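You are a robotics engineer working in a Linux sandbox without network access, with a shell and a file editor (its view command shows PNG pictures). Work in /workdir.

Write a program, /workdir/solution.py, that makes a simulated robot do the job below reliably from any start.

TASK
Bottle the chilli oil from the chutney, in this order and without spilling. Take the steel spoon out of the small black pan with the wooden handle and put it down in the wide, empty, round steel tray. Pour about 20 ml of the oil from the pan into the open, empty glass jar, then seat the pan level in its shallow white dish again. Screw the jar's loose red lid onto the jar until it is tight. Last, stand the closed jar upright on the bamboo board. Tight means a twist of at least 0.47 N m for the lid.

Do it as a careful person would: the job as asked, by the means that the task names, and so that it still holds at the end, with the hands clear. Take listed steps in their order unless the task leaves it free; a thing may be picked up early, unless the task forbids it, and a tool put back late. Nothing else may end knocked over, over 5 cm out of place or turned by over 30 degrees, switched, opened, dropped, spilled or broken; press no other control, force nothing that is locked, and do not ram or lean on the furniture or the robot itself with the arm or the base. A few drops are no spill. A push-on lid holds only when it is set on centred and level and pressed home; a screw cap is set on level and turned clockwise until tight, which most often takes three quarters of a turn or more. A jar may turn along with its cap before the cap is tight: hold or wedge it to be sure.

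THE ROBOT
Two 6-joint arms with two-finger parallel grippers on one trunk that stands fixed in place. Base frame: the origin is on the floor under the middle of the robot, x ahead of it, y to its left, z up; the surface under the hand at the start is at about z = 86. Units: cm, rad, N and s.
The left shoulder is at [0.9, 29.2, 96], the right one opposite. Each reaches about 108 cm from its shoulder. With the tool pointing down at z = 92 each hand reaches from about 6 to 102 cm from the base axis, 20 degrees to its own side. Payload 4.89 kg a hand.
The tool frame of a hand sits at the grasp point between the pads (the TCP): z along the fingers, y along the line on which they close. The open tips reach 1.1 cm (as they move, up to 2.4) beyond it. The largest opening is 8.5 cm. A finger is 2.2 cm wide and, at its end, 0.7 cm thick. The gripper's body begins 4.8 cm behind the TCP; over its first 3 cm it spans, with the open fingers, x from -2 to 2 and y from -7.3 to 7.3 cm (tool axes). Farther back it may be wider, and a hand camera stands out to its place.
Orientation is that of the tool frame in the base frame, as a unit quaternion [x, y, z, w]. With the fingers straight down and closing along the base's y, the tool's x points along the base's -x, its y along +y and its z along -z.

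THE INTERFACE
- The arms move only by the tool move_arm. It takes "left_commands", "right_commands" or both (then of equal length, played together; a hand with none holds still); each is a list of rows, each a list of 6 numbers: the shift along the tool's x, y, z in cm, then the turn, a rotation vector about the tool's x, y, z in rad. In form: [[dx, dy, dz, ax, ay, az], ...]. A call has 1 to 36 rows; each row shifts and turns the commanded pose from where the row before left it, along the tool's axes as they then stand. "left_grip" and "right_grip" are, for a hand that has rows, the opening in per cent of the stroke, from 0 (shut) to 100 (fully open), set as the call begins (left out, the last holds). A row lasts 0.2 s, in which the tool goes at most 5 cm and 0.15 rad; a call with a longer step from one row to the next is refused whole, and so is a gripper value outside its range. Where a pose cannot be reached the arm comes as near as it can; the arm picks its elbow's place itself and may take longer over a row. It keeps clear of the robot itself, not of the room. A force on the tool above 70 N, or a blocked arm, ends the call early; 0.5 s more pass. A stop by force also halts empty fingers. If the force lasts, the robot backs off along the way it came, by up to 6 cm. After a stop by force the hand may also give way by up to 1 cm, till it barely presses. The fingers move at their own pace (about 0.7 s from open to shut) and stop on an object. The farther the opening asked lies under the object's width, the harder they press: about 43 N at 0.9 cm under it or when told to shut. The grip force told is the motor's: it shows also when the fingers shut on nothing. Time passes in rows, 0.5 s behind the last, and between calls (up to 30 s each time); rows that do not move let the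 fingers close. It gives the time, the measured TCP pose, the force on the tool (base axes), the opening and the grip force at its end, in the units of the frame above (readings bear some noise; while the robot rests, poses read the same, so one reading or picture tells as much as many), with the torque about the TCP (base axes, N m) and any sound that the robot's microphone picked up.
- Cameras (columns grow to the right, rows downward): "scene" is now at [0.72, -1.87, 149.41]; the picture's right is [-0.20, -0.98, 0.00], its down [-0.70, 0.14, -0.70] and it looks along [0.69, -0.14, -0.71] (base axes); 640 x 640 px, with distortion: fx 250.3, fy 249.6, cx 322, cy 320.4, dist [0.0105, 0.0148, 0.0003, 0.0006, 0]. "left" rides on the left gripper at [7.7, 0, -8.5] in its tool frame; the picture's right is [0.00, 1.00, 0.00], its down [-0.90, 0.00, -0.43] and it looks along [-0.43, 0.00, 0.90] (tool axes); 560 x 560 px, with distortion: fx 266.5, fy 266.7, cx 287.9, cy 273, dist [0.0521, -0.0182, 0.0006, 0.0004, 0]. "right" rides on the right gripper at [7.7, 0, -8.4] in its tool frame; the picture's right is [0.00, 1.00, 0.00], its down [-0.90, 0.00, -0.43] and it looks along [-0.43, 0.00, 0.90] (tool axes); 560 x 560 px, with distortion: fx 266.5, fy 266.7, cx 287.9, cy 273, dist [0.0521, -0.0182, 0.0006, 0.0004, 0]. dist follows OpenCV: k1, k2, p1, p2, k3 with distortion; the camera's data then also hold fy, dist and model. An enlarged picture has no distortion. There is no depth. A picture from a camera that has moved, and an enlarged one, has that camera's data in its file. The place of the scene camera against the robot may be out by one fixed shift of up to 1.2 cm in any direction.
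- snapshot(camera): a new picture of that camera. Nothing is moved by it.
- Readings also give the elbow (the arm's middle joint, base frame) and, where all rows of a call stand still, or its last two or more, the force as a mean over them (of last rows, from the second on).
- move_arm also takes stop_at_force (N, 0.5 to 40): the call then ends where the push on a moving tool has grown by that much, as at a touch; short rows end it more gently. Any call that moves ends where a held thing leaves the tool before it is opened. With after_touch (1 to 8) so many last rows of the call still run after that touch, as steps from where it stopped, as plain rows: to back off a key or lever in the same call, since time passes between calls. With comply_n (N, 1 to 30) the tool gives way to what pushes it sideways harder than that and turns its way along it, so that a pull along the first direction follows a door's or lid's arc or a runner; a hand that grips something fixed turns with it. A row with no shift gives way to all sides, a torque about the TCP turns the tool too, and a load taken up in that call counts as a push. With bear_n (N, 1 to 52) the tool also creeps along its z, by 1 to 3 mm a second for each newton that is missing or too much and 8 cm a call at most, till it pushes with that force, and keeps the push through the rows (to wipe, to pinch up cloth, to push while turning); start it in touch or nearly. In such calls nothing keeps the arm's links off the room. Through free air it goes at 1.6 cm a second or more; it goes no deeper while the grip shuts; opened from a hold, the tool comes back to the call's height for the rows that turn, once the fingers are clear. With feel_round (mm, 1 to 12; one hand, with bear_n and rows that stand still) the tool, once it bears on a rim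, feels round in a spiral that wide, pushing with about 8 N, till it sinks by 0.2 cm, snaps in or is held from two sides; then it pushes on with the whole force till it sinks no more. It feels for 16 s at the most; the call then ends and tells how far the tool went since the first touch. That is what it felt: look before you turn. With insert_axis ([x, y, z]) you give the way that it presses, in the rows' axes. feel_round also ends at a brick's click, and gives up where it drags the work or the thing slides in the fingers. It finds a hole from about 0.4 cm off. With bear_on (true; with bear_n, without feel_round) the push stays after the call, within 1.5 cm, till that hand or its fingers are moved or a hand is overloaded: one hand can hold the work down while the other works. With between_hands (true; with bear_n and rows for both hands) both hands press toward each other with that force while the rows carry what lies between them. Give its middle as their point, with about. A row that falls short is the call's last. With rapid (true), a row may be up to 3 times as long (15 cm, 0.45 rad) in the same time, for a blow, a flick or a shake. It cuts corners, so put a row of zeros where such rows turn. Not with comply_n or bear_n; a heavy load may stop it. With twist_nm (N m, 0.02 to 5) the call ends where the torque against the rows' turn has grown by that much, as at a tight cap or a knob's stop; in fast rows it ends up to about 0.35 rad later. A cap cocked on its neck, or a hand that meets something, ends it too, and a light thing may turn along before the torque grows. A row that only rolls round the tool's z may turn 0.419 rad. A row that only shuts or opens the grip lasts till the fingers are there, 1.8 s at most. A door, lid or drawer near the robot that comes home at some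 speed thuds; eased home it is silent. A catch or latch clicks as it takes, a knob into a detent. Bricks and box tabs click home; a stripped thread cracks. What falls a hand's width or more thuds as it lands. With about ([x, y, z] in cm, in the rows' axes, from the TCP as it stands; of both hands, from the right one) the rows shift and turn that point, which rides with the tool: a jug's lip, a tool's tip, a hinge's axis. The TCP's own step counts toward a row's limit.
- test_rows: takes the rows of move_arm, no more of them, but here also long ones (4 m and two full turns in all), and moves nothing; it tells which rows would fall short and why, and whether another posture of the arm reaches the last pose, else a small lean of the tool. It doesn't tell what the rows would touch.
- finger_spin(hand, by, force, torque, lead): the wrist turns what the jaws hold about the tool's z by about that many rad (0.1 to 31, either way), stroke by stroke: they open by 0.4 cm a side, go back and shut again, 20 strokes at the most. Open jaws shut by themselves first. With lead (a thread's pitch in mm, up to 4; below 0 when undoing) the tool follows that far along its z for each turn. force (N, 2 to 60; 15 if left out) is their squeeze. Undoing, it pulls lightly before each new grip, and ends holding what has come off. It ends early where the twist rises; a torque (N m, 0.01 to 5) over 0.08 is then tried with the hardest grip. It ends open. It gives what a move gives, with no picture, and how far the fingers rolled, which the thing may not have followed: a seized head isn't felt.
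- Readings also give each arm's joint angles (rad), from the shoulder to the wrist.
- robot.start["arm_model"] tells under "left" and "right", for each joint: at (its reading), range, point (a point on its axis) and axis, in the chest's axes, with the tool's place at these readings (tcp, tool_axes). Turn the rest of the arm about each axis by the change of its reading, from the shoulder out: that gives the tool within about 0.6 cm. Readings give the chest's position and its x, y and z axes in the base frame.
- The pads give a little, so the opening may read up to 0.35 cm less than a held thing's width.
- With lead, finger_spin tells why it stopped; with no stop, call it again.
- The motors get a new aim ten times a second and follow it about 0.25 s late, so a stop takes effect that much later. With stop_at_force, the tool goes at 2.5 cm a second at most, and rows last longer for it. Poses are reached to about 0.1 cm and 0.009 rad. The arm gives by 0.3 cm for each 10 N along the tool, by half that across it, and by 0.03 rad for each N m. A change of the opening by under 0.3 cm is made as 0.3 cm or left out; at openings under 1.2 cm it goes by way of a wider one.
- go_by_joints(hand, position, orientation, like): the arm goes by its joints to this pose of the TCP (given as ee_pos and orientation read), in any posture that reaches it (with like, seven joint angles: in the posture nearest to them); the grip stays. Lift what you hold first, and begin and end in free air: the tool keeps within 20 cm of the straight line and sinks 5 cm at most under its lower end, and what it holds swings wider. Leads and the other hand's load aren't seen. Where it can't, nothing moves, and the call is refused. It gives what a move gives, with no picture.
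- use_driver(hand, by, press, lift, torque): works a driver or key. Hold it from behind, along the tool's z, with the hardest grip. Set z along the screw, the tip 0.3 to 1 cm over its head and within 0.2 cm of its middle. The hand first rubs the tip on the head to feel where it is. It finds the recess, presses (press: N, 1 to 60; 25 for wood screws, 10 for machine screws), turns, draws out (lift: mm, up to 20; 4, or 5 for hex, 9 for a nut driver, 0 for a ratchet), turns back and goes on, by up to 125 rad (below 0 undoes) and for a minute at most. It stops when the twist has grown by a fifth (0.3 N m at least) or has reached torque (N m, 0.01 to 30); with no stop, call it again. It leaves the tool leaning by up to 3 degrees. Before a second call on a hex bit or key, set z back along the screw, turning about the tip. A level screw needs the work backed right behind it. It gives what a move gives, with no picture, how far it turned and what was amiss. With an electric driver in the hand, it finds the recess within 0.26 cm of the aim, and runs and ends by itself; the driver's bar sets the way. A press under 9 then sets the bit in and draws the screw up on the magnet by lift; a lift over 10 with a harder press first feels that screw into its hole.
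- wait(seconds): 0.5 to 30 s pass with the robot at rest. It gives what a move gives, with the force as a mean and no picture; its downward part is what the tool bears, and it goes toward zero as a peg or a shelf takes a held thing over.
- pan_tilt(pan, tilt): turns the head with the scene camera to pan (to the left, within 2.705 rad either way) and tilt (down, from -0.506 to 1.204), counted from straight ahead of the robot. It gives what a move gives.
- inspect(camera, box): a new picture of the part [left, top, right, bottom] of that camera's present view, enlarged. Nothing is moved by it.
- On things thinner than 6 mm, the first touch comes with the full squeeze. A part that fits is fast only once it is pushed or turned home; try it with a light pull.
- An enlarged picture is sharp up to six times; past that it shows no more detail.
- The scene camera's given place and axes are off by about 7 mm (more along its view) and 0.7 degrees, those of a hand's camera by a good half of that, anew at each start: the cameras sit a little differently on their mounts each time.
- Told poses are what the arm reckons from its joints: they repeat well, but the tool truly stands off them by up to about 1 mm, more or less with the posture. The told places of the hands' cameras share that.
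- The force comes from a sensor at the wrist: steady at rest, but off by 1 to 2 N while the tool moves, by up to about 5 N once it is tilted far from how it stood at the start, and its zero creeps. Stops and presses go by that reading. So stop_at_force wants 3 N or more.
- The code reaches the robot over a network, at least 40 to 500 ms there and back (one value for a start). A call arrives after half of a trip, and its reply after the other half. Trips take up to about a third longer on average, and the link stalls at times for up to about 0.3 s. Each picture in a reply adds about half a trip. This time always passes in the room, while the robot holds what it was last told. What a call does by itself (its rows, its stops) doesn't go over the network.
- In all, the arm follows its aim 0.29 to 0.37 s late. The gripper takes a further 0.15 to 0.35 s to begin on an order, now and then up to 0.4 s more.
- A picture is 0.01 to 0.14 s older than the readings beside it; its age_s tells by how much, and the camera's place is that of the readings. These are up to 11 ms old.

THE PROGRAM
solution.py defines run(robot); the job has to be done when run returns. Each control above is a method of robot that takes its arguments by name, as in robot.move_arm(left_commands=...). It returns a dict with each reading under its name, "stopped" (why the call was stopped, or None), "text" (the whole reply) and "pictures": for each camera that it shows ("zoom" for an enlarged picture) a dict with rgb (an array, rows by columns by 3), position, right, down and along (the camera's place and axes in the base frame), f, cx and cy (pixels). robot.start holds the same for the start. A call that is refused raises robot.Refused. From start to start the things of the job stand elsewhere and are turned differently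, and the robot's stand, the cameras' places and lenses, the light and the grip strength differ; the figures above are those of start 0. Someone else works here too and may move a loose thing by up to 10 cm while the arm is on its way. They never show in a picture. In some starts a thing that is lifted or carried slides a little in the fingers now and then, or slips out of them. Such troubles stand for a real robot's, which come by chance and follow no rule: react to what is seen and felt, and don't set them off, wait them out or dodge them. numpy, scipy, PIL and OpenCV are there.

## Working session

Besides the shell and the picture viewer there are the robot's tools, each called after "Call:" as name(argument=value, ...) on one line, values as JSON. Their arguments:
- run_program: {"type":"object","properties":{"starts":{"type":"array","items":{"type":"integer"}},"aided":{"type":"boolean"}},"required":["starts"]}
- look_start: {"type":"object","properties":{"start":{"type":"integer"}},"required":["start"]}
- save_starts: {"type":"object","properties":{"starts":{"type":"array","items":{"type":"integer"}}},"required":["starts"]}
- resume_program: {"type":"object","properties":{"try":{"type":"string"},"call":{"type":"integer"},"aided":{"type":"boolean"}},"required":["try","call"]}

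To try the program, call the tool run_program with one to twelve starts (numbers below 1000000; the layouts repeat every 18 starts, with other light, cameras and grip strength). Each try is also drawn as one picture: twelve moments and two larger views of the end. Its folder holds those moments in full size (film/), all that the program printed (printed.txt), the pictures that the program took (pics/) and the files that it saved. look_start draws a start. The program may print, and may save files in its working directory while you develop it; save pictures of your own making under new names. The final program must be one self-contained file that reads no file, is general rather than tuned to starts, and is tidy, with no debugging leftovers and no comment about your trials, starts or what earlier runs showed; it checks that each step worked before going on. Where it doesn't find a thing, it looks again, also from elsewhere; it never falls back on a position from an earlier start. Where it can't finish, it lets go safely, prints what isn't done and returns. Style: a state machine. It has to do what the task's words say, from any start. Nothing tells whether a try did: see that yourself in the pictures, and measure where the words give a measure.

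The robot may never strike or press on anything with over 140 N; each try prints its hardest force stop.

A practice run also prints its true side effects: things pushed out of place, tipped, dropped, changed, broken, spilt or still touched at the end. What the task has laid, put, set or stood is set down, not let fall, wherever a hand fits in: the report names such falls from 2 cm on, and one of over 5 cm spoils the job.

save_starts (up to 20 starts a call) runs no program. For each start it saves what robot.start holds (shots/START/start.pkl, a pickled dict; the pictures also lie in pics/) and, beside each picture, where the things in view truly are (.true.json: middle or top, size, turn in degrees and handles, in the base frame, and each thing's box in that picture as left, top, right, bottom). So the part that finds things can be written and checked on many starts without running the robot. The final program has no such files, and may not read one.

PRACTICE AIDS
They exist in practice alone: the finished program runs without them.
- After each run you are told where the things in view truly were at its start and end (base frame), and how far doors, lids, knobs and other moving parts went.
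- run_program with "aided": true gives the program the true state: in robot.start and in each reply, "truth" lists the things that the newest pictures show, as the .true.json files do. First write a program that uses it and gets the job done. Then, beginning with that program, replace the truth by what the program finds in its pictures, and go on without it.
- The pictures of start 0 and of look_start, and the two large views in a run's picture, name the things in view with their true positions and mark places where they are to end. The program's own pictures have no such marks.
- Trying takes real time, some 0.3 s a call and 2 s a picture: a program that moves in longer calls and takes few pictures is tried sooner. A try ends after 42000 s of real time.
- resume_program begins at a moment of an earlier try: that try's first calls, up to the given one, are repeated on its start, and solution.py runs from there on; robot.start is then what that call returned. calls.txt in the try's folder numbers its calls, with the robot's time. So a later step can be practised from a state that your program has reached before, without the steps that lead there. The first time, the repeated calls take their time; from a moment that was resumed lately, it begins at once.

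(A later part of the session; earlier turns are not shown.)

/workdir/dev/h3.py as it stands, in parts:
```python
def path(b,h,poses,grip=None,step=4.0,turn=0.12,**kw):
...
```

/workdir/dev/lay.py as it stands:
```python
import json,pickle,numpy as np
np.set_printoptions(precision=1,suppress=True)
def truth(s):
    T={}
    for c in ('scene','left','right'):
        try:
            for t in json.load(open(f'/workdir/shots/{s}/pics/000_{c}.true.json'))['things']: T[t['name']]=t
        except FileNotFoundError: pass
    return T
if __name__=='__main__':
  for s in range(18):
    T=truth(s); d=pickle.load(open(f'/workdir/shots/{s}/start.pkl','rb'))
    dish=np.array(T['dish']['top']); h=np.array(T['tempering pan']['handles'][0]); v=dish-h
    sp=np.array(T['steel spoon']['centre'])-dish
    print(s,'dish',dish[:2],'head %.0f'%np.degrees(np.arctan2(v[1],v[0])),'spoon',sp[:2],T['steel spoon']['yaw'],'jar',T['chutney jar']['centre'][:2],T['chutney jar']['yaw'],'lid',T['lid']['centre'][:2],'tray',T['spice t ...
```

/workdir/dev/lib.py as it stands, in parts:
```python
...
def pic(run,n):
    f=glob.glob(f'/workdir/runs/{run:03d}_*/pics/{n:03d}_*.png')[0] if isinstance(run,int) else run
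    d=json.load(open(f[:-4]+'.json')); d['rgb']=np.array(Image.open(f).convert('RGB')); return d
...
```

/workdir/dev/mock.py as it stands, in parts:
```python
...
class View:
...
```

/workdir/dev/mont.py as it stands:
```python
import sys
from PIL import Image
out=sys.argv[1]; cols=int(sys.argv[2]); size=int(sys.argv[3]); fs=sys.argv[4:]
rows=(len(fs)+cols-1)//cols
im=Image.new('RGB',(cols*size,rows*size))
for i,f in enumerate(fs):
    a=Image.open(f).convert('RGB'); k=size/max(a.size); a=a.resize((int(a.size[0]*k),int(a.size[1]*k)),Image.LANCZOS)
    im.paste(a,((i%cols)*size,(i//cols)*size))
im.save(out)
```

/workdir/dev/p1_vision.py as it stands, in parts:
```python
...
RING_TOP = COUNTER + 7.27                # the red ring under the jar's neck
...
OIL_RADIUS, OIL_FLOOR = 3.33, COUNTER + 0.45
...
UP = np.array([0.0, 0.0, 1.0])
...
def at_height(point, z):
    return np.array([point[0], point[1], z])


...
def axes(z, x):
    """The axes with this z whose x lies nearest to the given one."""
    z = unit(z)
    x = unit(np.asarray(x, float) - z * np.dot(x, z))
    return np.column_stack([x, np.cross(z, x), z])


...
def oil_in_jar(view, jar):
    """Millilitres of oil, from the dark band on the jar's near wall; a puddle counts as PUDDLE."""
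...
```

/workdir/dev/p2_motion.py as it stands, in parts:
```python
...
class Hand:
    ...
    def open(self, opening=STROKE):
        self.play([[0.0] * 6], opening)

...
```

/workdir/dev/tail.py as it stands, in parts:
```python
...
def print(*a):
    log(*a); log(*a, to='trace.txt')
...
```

View /tmp/m.png

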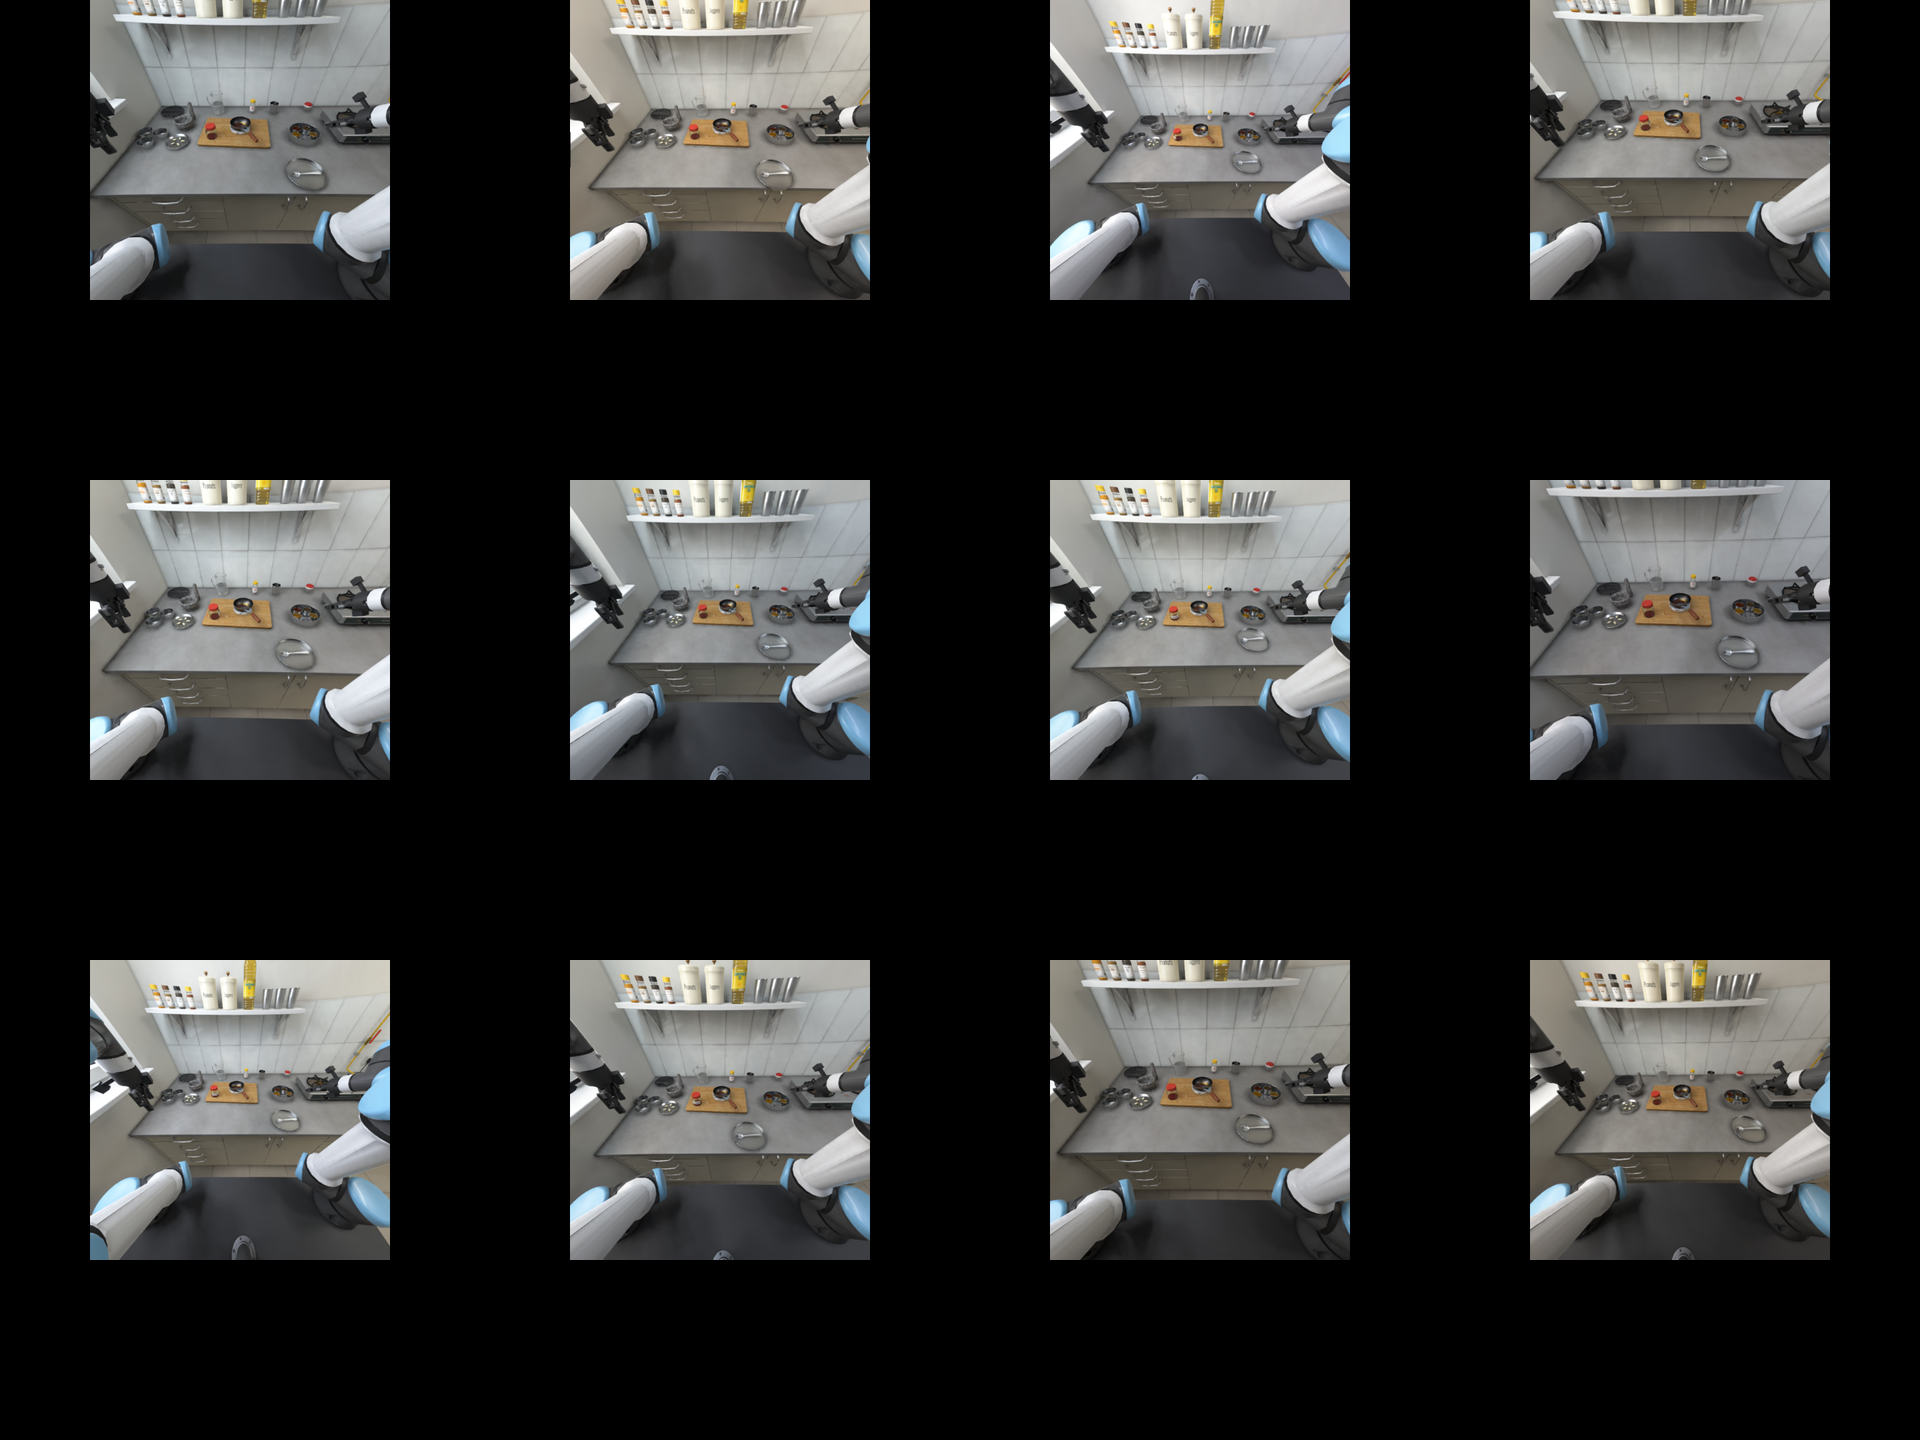

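```bash
cd /workdir && python3 dev/mont.py /tmp/m38.png 6 320 $(ls runs/036_start38/pics/*_zoom.png | awk -F/ '{n=substr($NF,1,3)+0; if(n>=131) print}') && python3 dev/mont.py /tmp/mlast.png 4 480 $(for d in runs/036_start*; do ls $d/pics/*_zoom.png | tail -1; done) && ls runs/036_start38/pics/*_zoom.png | tail -20; grep -n "def gauge\|def oil\|def pour\|def read_" solution.py
```

```text
runs/036_start38/pics/046_zoom.png
runs/036_start38/pics/049_zoom.png
runs/036_start38/pics/131_zoom.png
runs/036_start38/pics/136_zoom.png
runs/036_start38/pics/140_zoom.png
runs/036_start38/pics/145_zoom.png
runs/036_start38/pics/149_zoom.png
runs/036_start38/pics/153_zoom.png
runs/036_start38/pics/158_zoom.png
runs/036_start38/pics/161_zoom.png
runs/036_start38/pics/163_zoom.png
runs/036_start38/pics/167_zoom.png
runs/036_start38/pics/177_zoom.png
runs/036_start38/pics/179_zoom.png
runs/036_start38/pics/181_zoom.png
runs/036_start38/pics/183_zoom.png
runs/036_start38/pics/188_zoom.png
runs/036_start38/pics/191_zoom.png
runs/036_start38/pics/193_zoom.png
runs/036_start38/pics/197_zoom.png
324:def oil_in_jar(view, jar):
1019:    def gauge_oil(self, side, pause):
1024:    def pour(self):
```

View /tmp/m38.png

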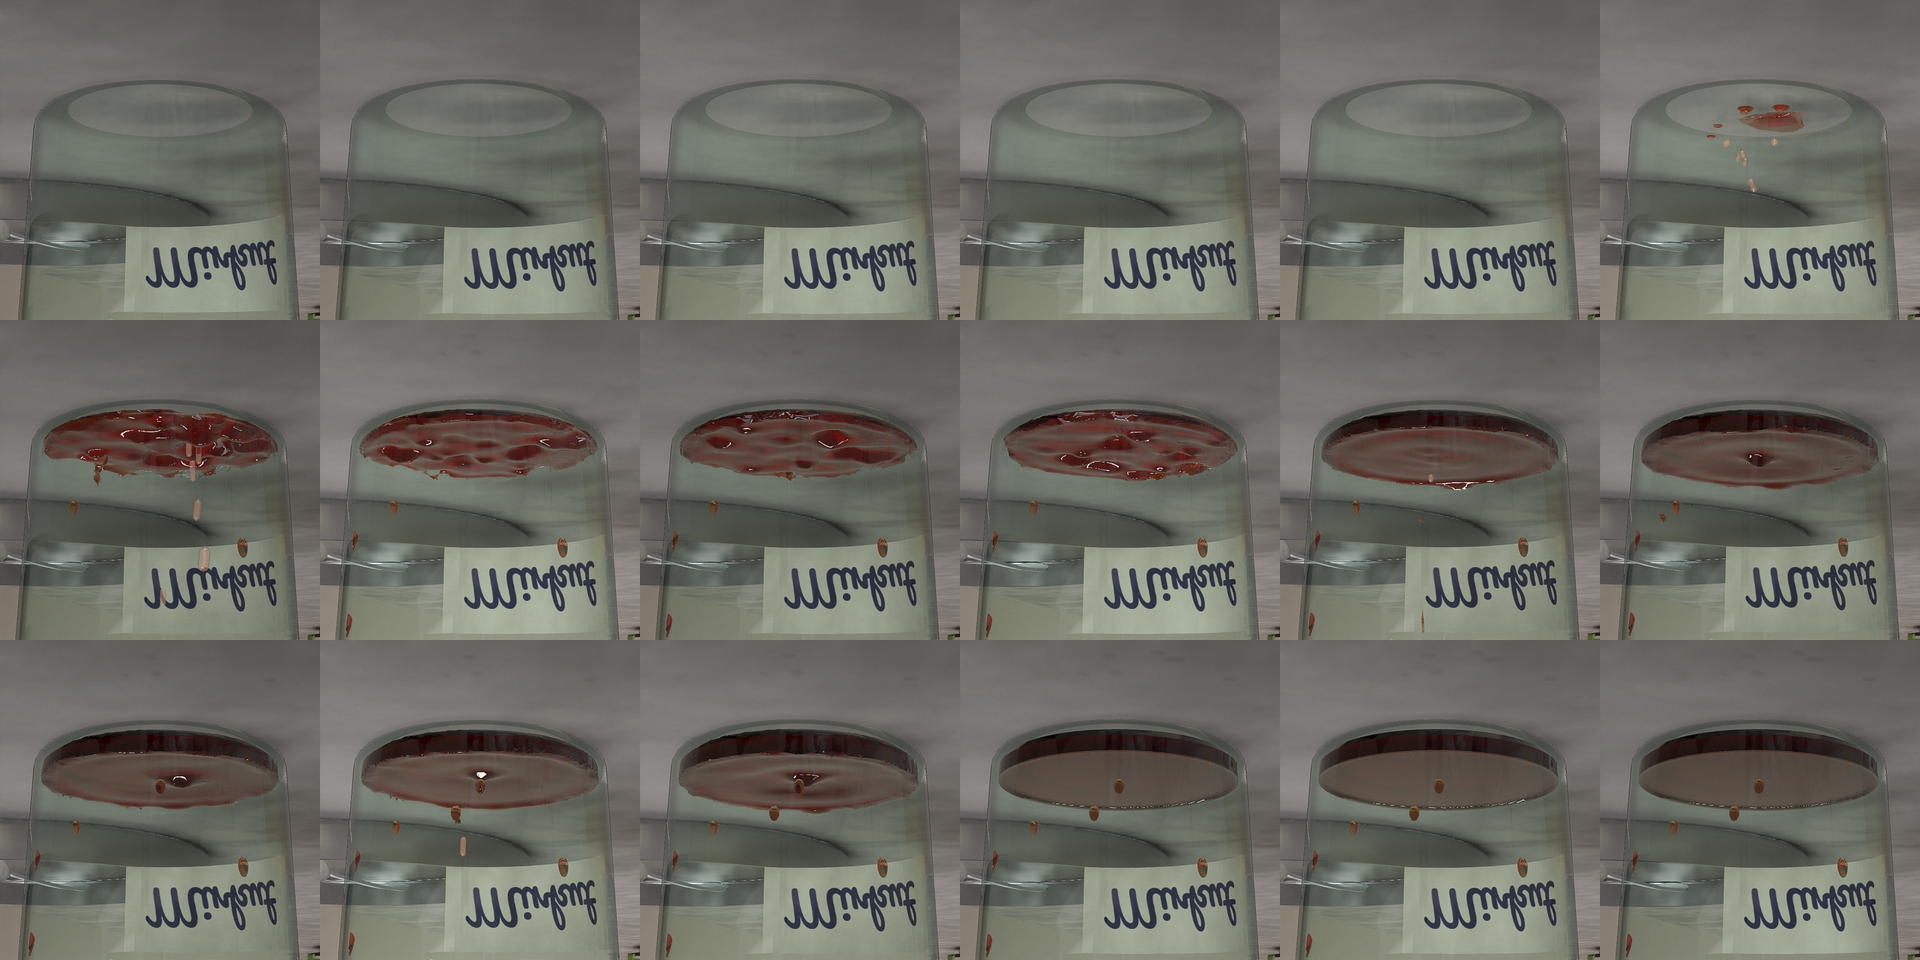

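View /tmp/mlast.png

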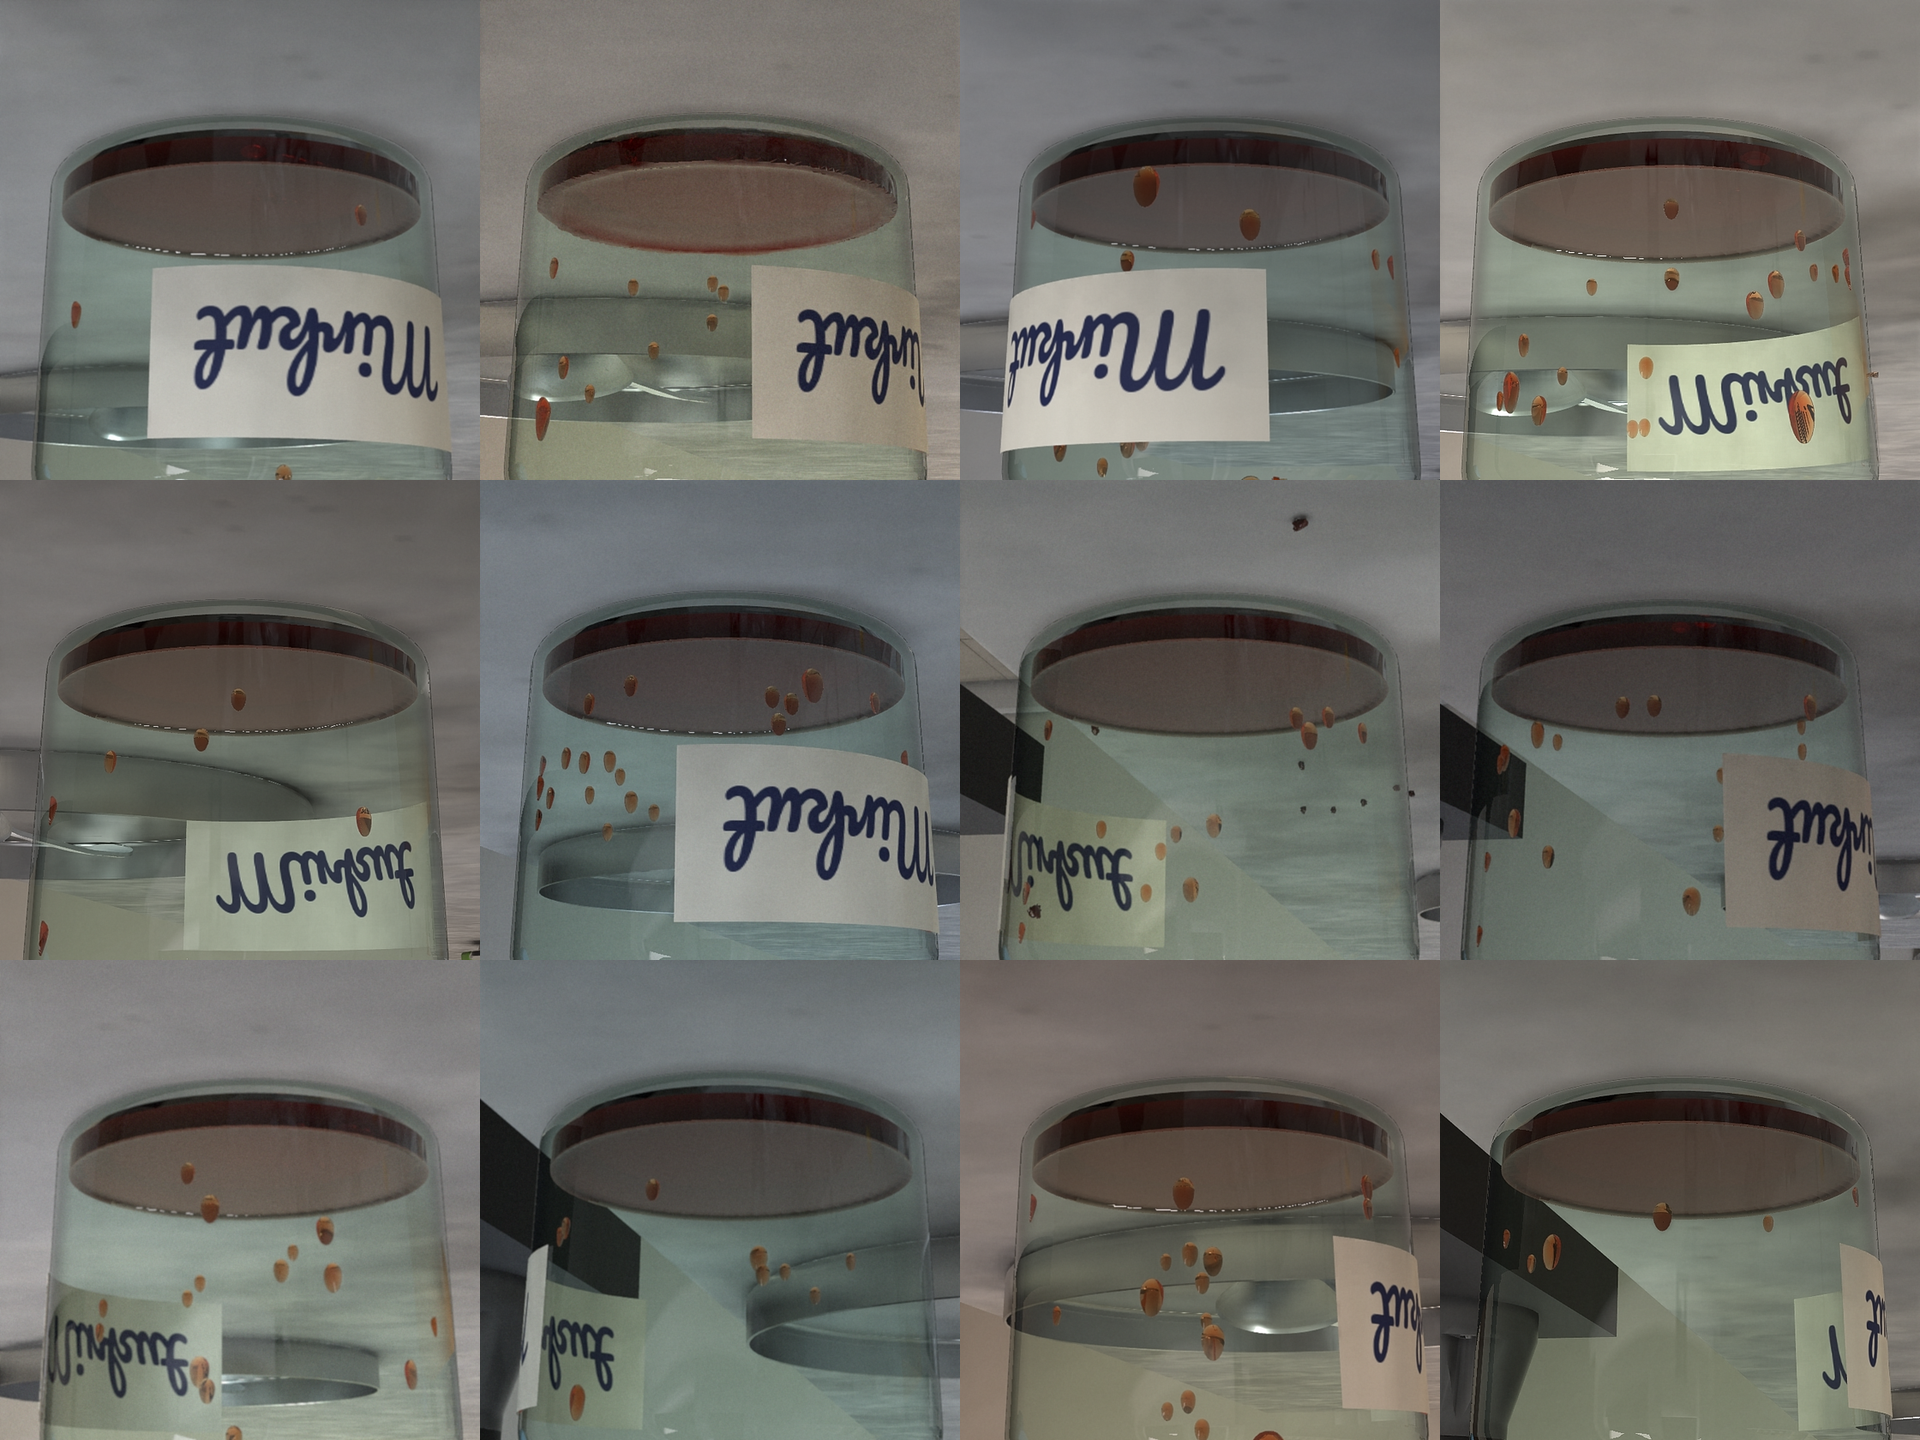

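```bash
cd /workdir && sed -n 300,365p solution.py && sed -n 955,1085p solution.py && cat dev/lib.py
```

```text
    along = np.arange(-8.0, 8.1, 0.5)
    side = along + 1j * np.interp(along, *np.transpose(SPOON_OUTLINE))
    parts = [(part, np.gradient(part) / np.abs(np.gradient(part))) for part in np.split(side, [10, 22])]
    fits = []
    for azimuth in np.arange(0, 360, 2.0):
        spin = np.exp(1j * np.radians(azimuth))
        scores = [(edges(mirror(part) * spin, mirror(run) * spin)
                   - np.maximum(edges(mirror(part + 0.9j) * spin, mirror(run) * spin), 0)) / len(part)
                  for part, run in parts for mirror in (np.asarray, np.conj)]
        score = (np.mean(scores, axis=0) + np.min(scores, axis=0)) / 2
        i, j = np.unravel_index(score.argmax(), score.shape)
        fits.append(Lying(score[i, j], plan.points[i + margin, j + margin], azimuth))
    return max(fits, key=lambda fit: fit.score)


def shows_hollow(view, lid):
    """Whether the lid has its hollow side up: its far inner wall then is a dark band within the rim."""
    bearings = azimuth_of(lid - view.place) + np.arange(-60, 61, 5)
    face = lid + np.arange(0.5, 3.01, 0.05)[:, None, None] * level(bearings)
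    shade = np.log(np.median(view.sample(view.rgb[..., 0], face, 0.02), axis=1) + 25)
    either_side = np.minimum(np.maximum.accumulate(shade), np.maximum.accumulate(shade[::-1])[::-1])
    return (either_side - shade).max() > 0.25


def oil_in_jar(view, jar):
    """Millilitres of oil, from the dark band on the jar's near wall; a puddle counts as PUDDLE."""
    step = 0.02
    bearings = azimuth_of(view.place - jar) + np.arange(-45, 46, 3)
    heights = np.arange(-0.6, 1.7, step)
    wall = at_height(jar, OIL_FLOOR) + OIL_RADIUS * level(bearings)[:, None] + UP * heights[:, None]
    shade = np.median(view.sample(view.rgb[..., 1], wall, 0.01), axis=0)
    shade /= np.median(shade[:15])
    dark = shade < 0.47
    if shade.min() > 0.4 or not dark[heights < 0.4].any():
        return PUDDLE if np.sort(shade)[10] < 0.75 else 0.0
    bottom = dark.argmax()
    top = bottom + np.r_[dark[bottom:], False].argmin()
    return max((top - bottom) * step * np.pi * OIL_RADIUS ** 2, PUDDLE)


Outline = namedtuple("Outline", "radius height image outward least")
RING = Outline(3.03, 0.12, "red", -1, 0.06)
LID = Outline(3.02, 1.4, "red", -1, 0.06)
PAN = Outline(PAN_RADIUS, 0.0, "light", 1, 0.08)
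CAP = Outline(3.0, 2.1, "scarlet", -1, 0.04)     # the lid on the jar, down to the ring
DISH = Outline(DISH_RADIUS, 0.0, "white", -1, 0.06)

Fit = namedtuple("Fit", "centre normal share")
WIDE = (2.0, 1.0, 0.5, 0.25, 0.15)               # how far off an edge is sought, round by round
USUAL, NARROW = WIDE[1:], WIDE[2:]


def fit_outline(view, outline, centre, normal=UP, freedom=2, spans=USUAL):
    """Fit a round thing's outline to the edges near it.

    freedom 2 moves the middle of its top sideways, 3 also up and down, and 5 tilts it as well.
    The fit's share is the part of the outline that lies on an edge.
    """
    image = cv2.GaussianBlur(getattr(view, outline.image), (0, 0), 0.8)
    bearings = np.arange(0, 360, 3.0)
    for span in spans:
        frame = axes(normal, [1, 0, 0])
        near_side = level(bearings) @ frame.T @ (view.place - centre) > outline.radius

        def pixels(change, turned=0.0):
            change = np.r_[change, np.zeros(5 - len(change))]
            self.close_in(hand, "pan", self.handle_view, opening=4.7)
            hand.go(at_least(self.handle_grip(), CLEAR - 1), self.handle_grip(5), pace=STEADY)
            self.confirm(hand, "pan")
            lying = Pose(self.places["pan"], axes(UP, -level(self.handle)))
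            if self.seat is None:
                self.seat, self.places["dish"] = lying, at_height(lying.place, DISH_RIM)
            hand.go(self.handle_grip(3.5), self.handle_grip(), pace=GENTLE, stop_at_force=8)
            hand.shut()
            self.note_pan(lying.place, self.pan_axes[:, 2])
            self.watch_pan()
            for height in 1.5, PAN_LIFT:
                self.carry_pan(raised(lying, height), pace=GENTLE)
                self.watch_pan()
        return "seat_pan" if self.poured else "watch_jar"

    def side_view(self, jar, azimuth):
        """The left hand's pose with its camera low beside the jar."""
        tool = aim(azimuth, 130)
        return Pose(at_height(jar, COUNTER + 6.5) + level(azimuth) * 21 - tool @ LENS, tool)

    def watch_jar(self):
        """Bring the pan to the jar's right, then the left camera low to its left."""
        hand = self.left
        if not self.holds_pan:
            return "take_pan"
        self.level_pan()
        if apart(self.pan.place, self.places["jar"]) < PAN_RADIUS + JAR_RADIUS:
            self.carry_pan(shifted(self.pan, level(self.heading - 90) * 9))
        self.close_in(hand, "jar", lambda jar: Pose(jar + level(90) * 14 + UP * 16, aim(90, 112)))
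        self.heading = azimuth_of(self.places["jar"] - RIGHT_BASE)
        self.move_pan_aside()
        self.watch_pan()
        self.confirm(hand, "jar")
        jar = self.places["jar"]
        for azimuth in 80, 60, 100, 40, 120, 135, 25:
            pose = self.side_view(jar, azimuth)
            if apart(jar + level(azimuth) * 6, self.places["lid"]) > 6 and hand.can_go(*hand.way_to(pose)):
                hand.go(at_least(pose, CLEAR), raised(pose, 7))
                self.confirm(hand, "jar")
                hand.go(pose, pace=GENTLE, stop_at_force=6)
                return "pour"
        raise Trouble("there is no view of the jar from the side")

    def tipped(self, tilt):
        """The pan's pose at this tilt, its lip a little past the jar's middle and its belly just clear."""
        pan = turn(level(self.heading), -tilt) @ axes(UP, level(self.heading))
        belly = (PAN_BELLY @ [np.cos(np.radians(tilt)), -np.sin(np.radians(tilt))]).max()
        height = JAR_MOUTH + max(belly, 0.3) + 0.5 + 0.04 * max(35 - tilt, 0)
        lip = at_height(self.places["jar"], height) + level(self.heading + 90) * 0.7
        return Pose(lip - pan[:, 1] * (PAN_RADIUS + 0.1), pan)

    def tip_to(self, tilt, pace):
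        now = tilt_of(self.pan.axes[:, 2])
        tilts = np.linspace(now, tilt, int(abs(tilt - now) / 6) + 2)[1:]
        self.carry_pan(*[self.tipped(t) for t in tilts], pace=pace)

    def jar_stays(self):
        """Whether the right camera still shows the jar under the pan."""
        fit = fit_outline(self.watch_pan(), RING, self.places["jar"], spans=(0.6, 0.3, 0.15))
        if fit.share < 0.35 or apart(fit.centre, self.places["jar"]) > 0.8:
            return False
        self.places["jar"] = fit.centre
        return True

    def gauge_oil(self, side, pause):
        self.left.call("wait", seconds=pause)
        jar = self.places["jar"]
        return oil_in_jar(self.left.magnify(side, at_height(jar, OIL_FLOOR + 1), 4.5), jar)

    def pour(self):
        """Tilt the pan by small steps till the level in the jar has risen enough."""
        if not self.holds_pan:
            return "take_pan"
        self.level_pan()
        self.carry_pan(self.tipped(0))
        self.watch_pan()
        side = self.left.look()
        self.tip_to(SAFE_TILT, STEADY)
        while self.oil < OIL_WANTED - 0.7 and self.tilt < MOST_TILT:
            if not self.jar_stays():
                return "watch_jar"
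            self.tilt += np.clip((OIL_WANTED + 1 - self.oil) / 4.5, 0.8, 3.0 if self.oil else 3.5)
            self.tip_to(self.tilt, GENTLE)
            for _ in range(4):
                before, self.oil = self.oil, max(self.oil, self.gauge_oil(side, 1.5))
                if self.oil < before + 0.8 or self.oil >= OIL_WANTED - 0.7:
                    break
        self.tip_to(self.tilt - 15, STEADY)
        readings = [self.gauge_oil(side, pause) for pause in (2.5, 0.5)]
        self.tip_to(0, STEADY)
        self.oil = np.median(readings + [self.gauge_oil(side, 0.5)])
        print(f"         {self.oil:.0f} ml of oil are in the jar")
        if self.oil < OIL_WANTED - OIL_LEEWAY and self.tilt < MOST_TILT:
            return "pour"
        self.poured = True
        if abs(self.oil - OIL_WANTED) <= 2 * OIL_LEEWAY:
            self.done.add(OIL_POURED)
        return "seat_pan"

    def seat_pan(self):
        hand = self.right
        if not self.holds_pan:
            return "take_pan"
        if apart(self.pan.place, self.places["jar"]) < PAN_ASIDE - 3:
            self.move_pan_aside()
        self.left.withdraw()
        if apart(self.pan.place, self.seat.place) > PAN_ASIDE:
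            self.move_pan(self.seat.place + level(azimuth_of(self.pan.place - self.seat.place)) * PAN_ASIDE)
        self.watch_pan()
        self.move_pan(self.seat.place)
        dish = fit_outline(self.watch_pan(), DISH, self.places["dish"], spans=(1.2, 0.6, 0.3, 0.2))
        if dish.share < 0.15 or apart(dish.centre, self.places["dish"]) > 1.2:
            return "find_dish"
        self.carry_pan(raised(self.seat, 2), pace=GENTLE)
        hand.lower(2.1, 9)
        if self.pan.place[2] > self.seat.place[2] + 0.5:
            return "find_dish"
        hand.open(4.7)
        self.pan_in_hand = None
        return "check_pan"

    def find_dish(self):
        if not self.holds_pan:
            return "take_pan"
        self.move_pan_aside()
        self.close_in(self.left, "dish", lambda dish: Pose(dish + level(150) * 9 + UP * 15, aim(150, 105)))
        self.seat = Pose(at_height(self.places["dish"], max(self.seat.place[2], PAN_RIM)), self.seat.axes)
        return "seat_pan"

    def check_pan(self):
        self.places["pan"], self.pan_axes = self.seat
import json, glob, time, sys, pickle
sys.path.insert(0,"/workdir/dev")
exec(open('/workdir/dev/p1_vision.py').read()+open('/workdir/dev/p2_motion.py').read()+open('/workdir/dev/p3_job.py').read())
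from PIL import Image
np.set_printoptions(precision=2,suppress=True,linewidth=200)
def pic(run,n):
    f=glob.glob(f'/workdir/runs/{run:03d}_*/pics/{n:03d}_*.png')[0] if isinstance(run,int) else run
    d=json.load(open(f[:-4]+'.json')); d['rgb']=np.array(Image.open(f).convert('RGB')); return d
def mnt(*a): return np.r_[a[:3],np.radians(a[3:])]
def draw(view,pts,col=(0,255,0),k=1,im=None):
    im=cv2.resize(view.picture['rgb'],None,fx=k,fy=k,interpolation=cv2.INTER_CUBIC) if im is None else im
    for u in view.project(np.reshape(pts,(-1,3))): cv2.circle(im,tuple(((u+.5)*k-.5).round().astype(int).tolist()),1,col,-1)
    return im
def circle(c,r,step=6): return c+r*level(np.arange(0,360,step))
def save(ims,f='/tmp/m.png'): Image.fromarray(np.hstack(ims)).save(f)
def V_(run,n,m=np.zeros(6)): return View(pic(glob.glob(f'/workdir/runs/{run}/pics/{n:03d}_*.png')[0],0),m)
def rich(v):
    if isinstance(v, tuple) and v and isinstance(v[0], str) and v[0] == 'NT': return globals()[v[1]](*([rich(x) for x in v[2]] + [45.0] * 3)[:len(globals()[v[1]]._fields)])
    if isinstance(v, dict): return {k: rich(x) for k, x in v.items()}
    return v
def st(run,name,i=0): return rich(pickle.load(open(sorted(glob.glob(f'/workdir/runs/{run}/state_*_{name}.pkl'))[i],'rb')))
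from lay import truth
```

```bash
cd /workdir && cat runs/036_start40/printed.txt; ls runs/036_start40/pics | grep png | tr '\n' ' '; cat runs/036_start33/printed.txt
```

```text
    0 s  survey
    8 s  calibrate_left
   36 s  calibrate_right
   59 s  take_spoon
   81 s  lay_spoon
  102 s  turn_wrist
  112 s  take_pan
  129 s  watch_jar
  147 s  pour
         17 ml of oil are in the jar
  216 s  pour
         18 ml of oil are in the jar
  244 s  seat_pan
  265 s  check_pan
  273 s  choose_stand
  279 s  take_lid
  293 s  set_lid
  308 s  check_lid
  311 s  hold_jar
  330 s  screw_lid
  387 s  tighten_lid
         the lid took 0.75 N m after 262 degrees
  402 s  stand_jar
  422 s  check_jar
The job is done.
000_left.png 000_right.png 000_scene.png 008_scene.png 013_left.png 015_left.png 016_zoom.png 019_left.png 020_zoom.png 022_left.png 023_zoom.png 026_left.png 027_zoom.png 036_right.png 038_right.png 039_zoom.png 042_right.png 043_zoom.png 045_right.png 046_zoom.png 049_right.png 050_zoom.png 056_right.png 060_right.png 065_right.png 076_right.png 078_right.png 083_right.png 094_right.png 097_right.png 100_right.png 103_right.png 105_right.png 109_left.png 113_right.png 115_left.png 118_left.png 123_right.png 124_left.png 126_right.png 130_zoom.png 131_right.png 134_zoom.png 135_right.png 139_zoom.png 140_right.png 143_zoom.png 144_right.png 147_zoom.png 148_right.png 152_zoom.png 153_right.png 156_zoom.png 159_zoom.png 161_zoom.png 162_right.png 165_zoom.png 167_zoom.png 170_zoom.png 171_right.png 174_zoom.png 176_zoom.png 180_zoom.png 182_zoom.png 185_zoom.png 188_right.png 189_left.png 192_right.png 195_zoom.png 197_zoom.png 201_zoom.png 203_zoom.png 206_zoom.png 213_right.png 215_right.png 223_right.png 230_left.png 234_left.png 237_left.png 239_left.png 244_left.png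 248_left.png 250_left.png 258_left.png 264_right.png 266_right.png 273_left.png 322_left.png     0 s  survey
    6 s  calibrate_left
   34 s  calibrate_right
   55 s  take_spoon
   73 s  lay_spoon
   93 s  turn_wrist
  103 s  take_pan
  119 s  watch_jar
  137 s  pour
  143 s  watch_jar
  161 s  pour
         20 ml of oil are in the jar
  221 s  seat_pan
  240 s  check_pan
  248 s  choose_stand
  253 s  take_lid
  268 s  set_lid
  299 s  check_lid
  303 s  hold_jar
  320 s  screw_lid
  379 s  tighten_lid
         the lid took 0.73 N m after 262 degrees
  393 s  stand_jar
  411 s  check_jar
The job is done.
```

```bash
cd /workdir && grep -n "def magnify" -A14 solution.py && grep -n "^class View" -A48 solution.py && grep -n "^OIL\|^PUDDLE\|^SAFE_TILT\|^MOST_TILT" solution.py && cat runs/036_start38/pics/158_zoom.json
```

```text
555:    def magnify(self, view, point, half):
556-        """An enlarged picture of what lies round this point in the present view."""
557-        half = min(half * view.scale(point), view.size / 2 - 1)
558-        middle = np.clip(view.project(point), half, view.size - 1 - half)
559-        box = [int(side) for side in (*(middle - half), *(middle + half))]
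560-        return View(self.robot.inspect(camera=self.side, box=box)["pictures"]["zoom"], self.mount)
561-
562-
563-# ---------------------------------------------------------------- the job
564-
565-# How a thing is found, the usual height of its top, and how its outline is fitted after that.
566-Kind = namedtuple("Kind", "find height outline freedom", defaults=(None, 2))
567-KINDS = {"jar": Kind(find_jar, RING_TOP, RING),
568-         "lid": Kind(find_lid, LID_LOOSE, LID, 3),
569-         "closed jar": Kind(find_lid, LID_SET, CAP, 3),
95:class View:
96-    """A picture with its camera. mount is the camera's shift and turn on its mount, in its own axes."""
97-
98-    def __init__(self, picture, mount=np.zeros(6)):
99-        self.picture = picture
100-        told = np.column_stack([picture["right"], picture["down"], picture["along"]])
101-        self.place = np.asarray(picture["position"], float) + told @ mount[:3]
102-        self.axes = told @ Rotation.from_rotvec(mount[3:]).as_matrix()
103-        self.rgb = picture["rgb"].astype(np.float32)
104-        self.size = self.rgb.shape[0]
105-
106-    @cached_property
107-    def red(self):
108-        """High on red things; about zero on grey ones and on bamboo."""
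109-        return self.rgb @ np.float32([2.2, -3.75, 1.55]) / (self.rgb[..., 0] + 100)
110-
111-    @cached_property
112-    def scarlet(self):
113-        """High on the lid, also where it shines, but not on the dark oil."""
114-        return np.maximum(self.red - 0.45 * np.clip((160 - self.rgb[..., 0]) / 60, 0, 1), 0)
115-
116-    @cached_property
117-    def light(self):
118-        return np.log(self.rgb.mean(2) + 25)
119-
120-    @cached_property
121-    def white(self):
122-        """High on steel and china; low on bamboo and on the pan."""
123-        return np.log(self.rgb.min(2) + 25)
124-
125-    @cached_property
126-    def yellow(self):
127-        return (self.rgb[..., 1] - self.rgb[..., 2]) / (self.rgb[..., 1] + self.rgb[..., 2] + 20)
128-
129-    def project(self, points):
130-        p = (np.asarray(points, float) - self.place) @ self.axes
131-        depth = np.maximum(p[..., 2], 1e-3)
132-        x, y = np.clip(p[..., 0] / depth, -1.6, 1.6), np.clip(p[..., 1] / depth, -1.6, 1.6)
133-        k1, k2, p1, p2, k3 = self.picture.get("dist", np.zeros(5))
134-        r2 = x * x + y * y
135-        gain = 1 + r2 * (k1 + r2 * (k2 + r2 * k3))
136-        u = x * gain + 2 * p1 * x * y + p2 * (r2 + 2 * x * x)
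137-        v = y * gain + p1 * (r2 + 2 * y * y) + 2 * p2 * x * y
138-        f = self.picture["f"]
139-        return np.stack([f * u + self.picture["cx"], self.picture.get("fy", f) * v + self.picture["cy"]], -1)
140-
141-    def scale(self, point):
142-        """Pixels for each cm at this point."""
143-        return self.picture["f"] / max((point - self.place) @ self.axes[:, 2], 1.0)
32:OIL_RADIUS, OIL_FLOOR = 3.33, COUNTER + 0.45
36:OIL_WANTED, OIL_LEEWAY, PUDDLE = 20.0, 2.0, 4.0             # ml
584:SAFE_TILT, MOST_TILT = 24.0, 85.0        # of the pan: nothing runs out yet; nothing is left to run out
{"position": [59.64, 10.63, 92.58], "right": [0.9852, -0.1712, -0.0032], "down": [-0.0688, -0.4128, 0.9083], "along": [-0.1568, -0.8946, -0.4184], "f": 1289.6, "cx": 284.2, "cy": 2.0, "age_s": 0.052}
```

```bash
cd /workdir && cat > dev/gauge_replay.py <<'EOF'
from lib import *
import os
def load(f):
    v=View(pic(f,0)); p=v.picture; c=(v.size-1)/2
    ray=v.axes@np.array([(c-p['cx'])/p['f'],(c-p['cy'])/p['f'],1])
    t=(OIL_FLOOR+1-v.place[2])/ray[2]
    t=21/np.hypot(*ray[:2])
    pt=v.place+ray*t
    v.place=v.place+UP*(OIL_FLOOR+1-pt[2])
    return v,at_height(pt,RING_TOP)
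def zooms(d):
    out=[]
    for f in sorted(glob.glob(d+'/pics/*_zoom.png')):
        j=json.load(open(f[:-4]+'.json'))
        if j['position'][2]<94.5 and j['down'][2]>0.8: out.append(f)
    return out
if __name__=='__main__':
    for d in sorted(sum([glob.glob(f'/workdir/runs/{r}_*') for r in sys.argv[1:]],[])):
        print(os.path.basename(d),' '.join(f"{os.path.basename(f)[:3]}:{oil_in_jar(*load(f)):.1f}" for f in zooms(d)))
        print('    ',[l.split()[0] for l in open(d+'/printed.txt') if 'ml of oil' in l])
EOF
cd dev && python3 gauge_replay.py 036 035 033
```

```text
033_start18 146:0.0 151:0.0 155:0.0 159:0.0 164:0.0 168:0.0 173:10.5 175:11.8 177:10.5 181:12.5 186:17.4 188:19.5 190:18.8 194:20.2 198:18.8 200:18.8 203:18.1
     ['18']
033_start19 127:0.0 132:0.0 136:0.0 140:0.0 145:0.0 149:0.0 154:11.8 156:10.5 160:16.0 163:16.0 167:18.8 169:19.5 174:20.2 177:19.5 179:19.5 183:19.5
     ['19']
033_start20 146:0.0 150:0.0 155:0.0 159:0.0 163:0.0 168:0.0 172:5.6 174:7.0 177:16.7 181:16.7 183:15.3 187:16.0 192:18.1 196:18.8 198:18.8 203:21.6 206:20.2 208:20.2 212:20.2
     ['21']
033_start21 129:0.0 133:0.0 138:0.0 142:0.0 147:0.0 151:0.0 156:9.1 158:11.1 160:10.5 165:13.2 167:14.6 171:16.7 173:18.1 176:18.8 180:19.5 183:19.5 186:19.5 189:18.8
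     ['19']
033_start22 129:0.0 134:0.0 138:0.0 143:0.0 147:0.0 151:0.0 156:6.3 158:4.0 162:14.6 165:16.0 169:16.7 171:19.5 175:18.1 177:17.4 180:17.4 190:21.6 194:20.2 196:20.2 199:20.9
     ['17', '20']
033_start23 127:0.0 132:0.0 136:0.0 141:0.0 145:0.0 150:0.0 154:10.5 157:13.9 161:15.3 163:16.0 168:18.1 170:20.9 173:17.4 175:16.7 179:16.7 189:16.7 193:20.9 197:19.5 199:19.5 202:19.5
     ['17', '20']
035_start18 130:0.0 134:0.0 139:0.0 143:0.0 147:0.0 152:4.0 154:4.0 158:14.6 161:10.5 165:12.5 169:16.7 172:17.4 176:19.5 179:18.1 181:18.1 185:18.1
     ['18']
035_start24 141:0.0 145:0.0 150:0.0 154:0.0 158:0.0 163:0.0 167:4.0 169:9.8 174:16.0 176:16.0 180:18.8 183:18.8 187:20.9 190:18.1 193:18.8 196:18.1
     ['18']
035_start25 131:0.0 136:0.0 140:0.0 145:0.0 149:0.0 154:0.0 158:9.8 161:9.1 165:13.9 167:14.6 172:17.4 174:17.4 178:18.8 180:19.5 184:18.1 186:18.1 189:18.1
     ['18']
035_start26 124:0.0 129:0.0 133:0.0 138:0.0 142:0.0 146:0.0 151:7.7 153:4.0 157:15.3 160:16.0 164:18.1 166:18.8 170:20.2 174:20.2 176:20.2 179:19.5
     ['20']
035_start27 148:0.0 153:0.0 157:0.0 161:0.0 166:0.0 170:0.0 174:8.4 177:9.1 181:15.3 183:16.0 187:18.8 190:18.8 193:17.4 195:17.4 199:17.4
     ['18']
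035_start28 133:0.0 137:0.0 141:0.0 146:0.0 150:0.0 155:0.0 159:9.8 161:11.1 166:16.0 168:16.0 172:19.5 174:20.2 179:22.3 182:20.2 184:20.2 188:20.2
     ['20']
035_start29 154:0.0 158:0.0 163:0.0 167:0.0 172:0.0 176:0.0 180:9.8 183:11.8 185:9.8 189:15.3 191:15.3 196:17.4 198:16.7 202:18.8 206:19.5 210:19.5 212:20.2 215:20.2
     ['19']
035_start30 124:0.0 128:0.0 132:0.0 137:0.0 141:0.0 146:0.0 150:7.7 152:9.8 155:10.5 157:9.8 161:14.6 163:16.7 166:15.3 170:17.4 174:20.2 178:18.1 180:18.1 183:18.1 193:20.9 197:20.2 199:20.2 202:20.2
     ['17', '20']
035_start31 124:0.0 129:0.0 133:0.0 138:0.0 142:0.0 146:0.0 151:7.7 153:9.8 155:9.8 160:13.9 162:13.9 166:16.7 168:18.1 171:19.5 175:20.2 178:19.5 181:19.5 184:19.5
     ['19']
035_start32 147:0.0 151:0.0 155:0.0 160:0.0 164:0.0 169:0.0 173:4.0 175:7.7 178:10.5 182:15.3 184:16.0 188:17.4 191:18.1 195:19.5 199:17.4 201:17.4 204:17.4 214:20.9 217:20.2 220:20.2 223:20.2
     ['17', '20']
035_start33 144:0.0 149:0.0 153:0.0 157:0.0 162:0.0 166:0.0 171:9.1 173:9.1 177:14.6 179:17.4 182:16.0 186:18.1 190:18.8 192:18.8 196:19.5 198:19.5 201:19.5
     ['20']
035_start34 137:0.0 142:0.0 146:0.0 151:0.0 156:0.0 160:0.0 164:9.1 167:11.1 169:11.1 173:14.6 176:15.3 180:18.1 182:18.8 187:18.8 191:20.9 194:20.9 197:20.9 200:20.9
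     ['20']
036_start33 150:0.0 155:0.0 159:0.0 163:0.0 168:0.0 172:0.0 176:14.6 178:11.1 183:12.5 187:16.7 189:17.4 194:18.8 196:20.9 199:19.5 201:20.2 205:19.5
     ['20']
036_start35 126:0.0 130:0.0 134:0.0 139:0.0 143:0.0 148:0.0 152:9.1 154:9.8 157:9.8 161:14.6 163:14.6 168:18.1 170:20.9 173:18.1 175:18.1 179:18.8
     ['19']
036_start36 127:0.0 132:0.0 136:0.0 141:0.0 145:0.0 150:0.0 154:4.2 156:8.4 159:9.8 161:9.1 165:15.3 167:16.0 172:17.4 174:16.7 178:19.5 182:18.8 184:18.8 187:18.8
     ['20']
036_start37 134:0.0 138:0.0 142:0.0 147:0.0 151:0.0 156:0.0 160:5.6 162:11.8 164:9.8 169:16.0 171:17.4 175:17.4 180:17.4 184:18.1 188:20.2 192:19.5 194:20.2 197:20.2
     ['20']
036_start38 131:0.0 136:0.0 140:0.0 145:0.0 149:0.0 153:0.0 158:26.5 161:9.1 163:9.1 167:8.4 177:14.6 179:16.7 181:18.8 183:18.8 188:20.2 191:18.8 193:18.8 197:18.8
     ['8', '18']
036_start39 139:0.0 144:0.0 148:0.0 153:0.0 157:0.0 162:0.0 166:10.5 169:8.4 171:9.8 173:10.5 177:14.6 180:15.3 184:17.4 186:18.8 188:19.5 193:20.2 196:19.5 198:19.5 202:19.5
     ['19']
036_start40 130:0.0 134:0.0 139:0.0 143:0.0 147:0.0 152:0.0 156:20.2 159:11.1 161:10.5 165:14.6 167:15.3 170:16.7 174:18.8 176:21.6 180:18.1 182:17.4 185:17.4 195:19.5 197:20.2 201:18.1 203:18.1 206:18.1
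     ['17', '18']
036_start41 125:0.0 129:0.0 134:0.0 138:0.0 142:0.0 147:0.0 151:10.5 153:10.5 158:13.2 160:15.3 162:16.0 167:16.7 171:20.2 173:20.2 177:20.2 179:19.5 182:19.5
     ['19']
036_start42 125:0.0 130:0.0 134:0.0 139:0.0 143:0.0 147:0.0 152:9.8 154:12.5 156:11.1 161:14.6 163:14.6 165:15.3 169:16.7 172:18.1 176:19.5 179:18.8 182:18.8 185:18.8
     ['18']
036_start43 127:0.0 131:0.0 135:0.0 140:0.0 144:0.0 149:0.0 153:5.6 155:4.0 160:15.3 162:15.3 166:17.4 169:18.1 173:20.2 176:20.2 179:20.2 182:20.2
     ['19']
036_start44 132:0.0 136:0.0 140:0.0 145:0.0 149:0.0 154:0.0 158:6.3 161:9.1 163:9.1 165:10.5 169:15.3 172:16.0 174:16.7 178:18.8 180:18.8 185:19.5 188:17.4 190:17.4 194:17.4 204:18.1 208:22.3 211:19.5 214:20.2 217:19.5
     ['17', '20']
036_start45 124:0.0 128:0.0 133:0.0 137:0.0 141:0.0 146:0.0 150:9.8 152:11.1 157:14.6 159:15.3 163:15.3 166:19.5 169:18.1 171:18.1 175:18.1
     ['18']
```

```bash
cd /workdir && python3 dev/mont.py /tmp/m40.png 3 560 runs/036_start40/pics/{171_right,189_left,192_right,213_right,230_left,264_right}.png
```

```text
(no output)
```

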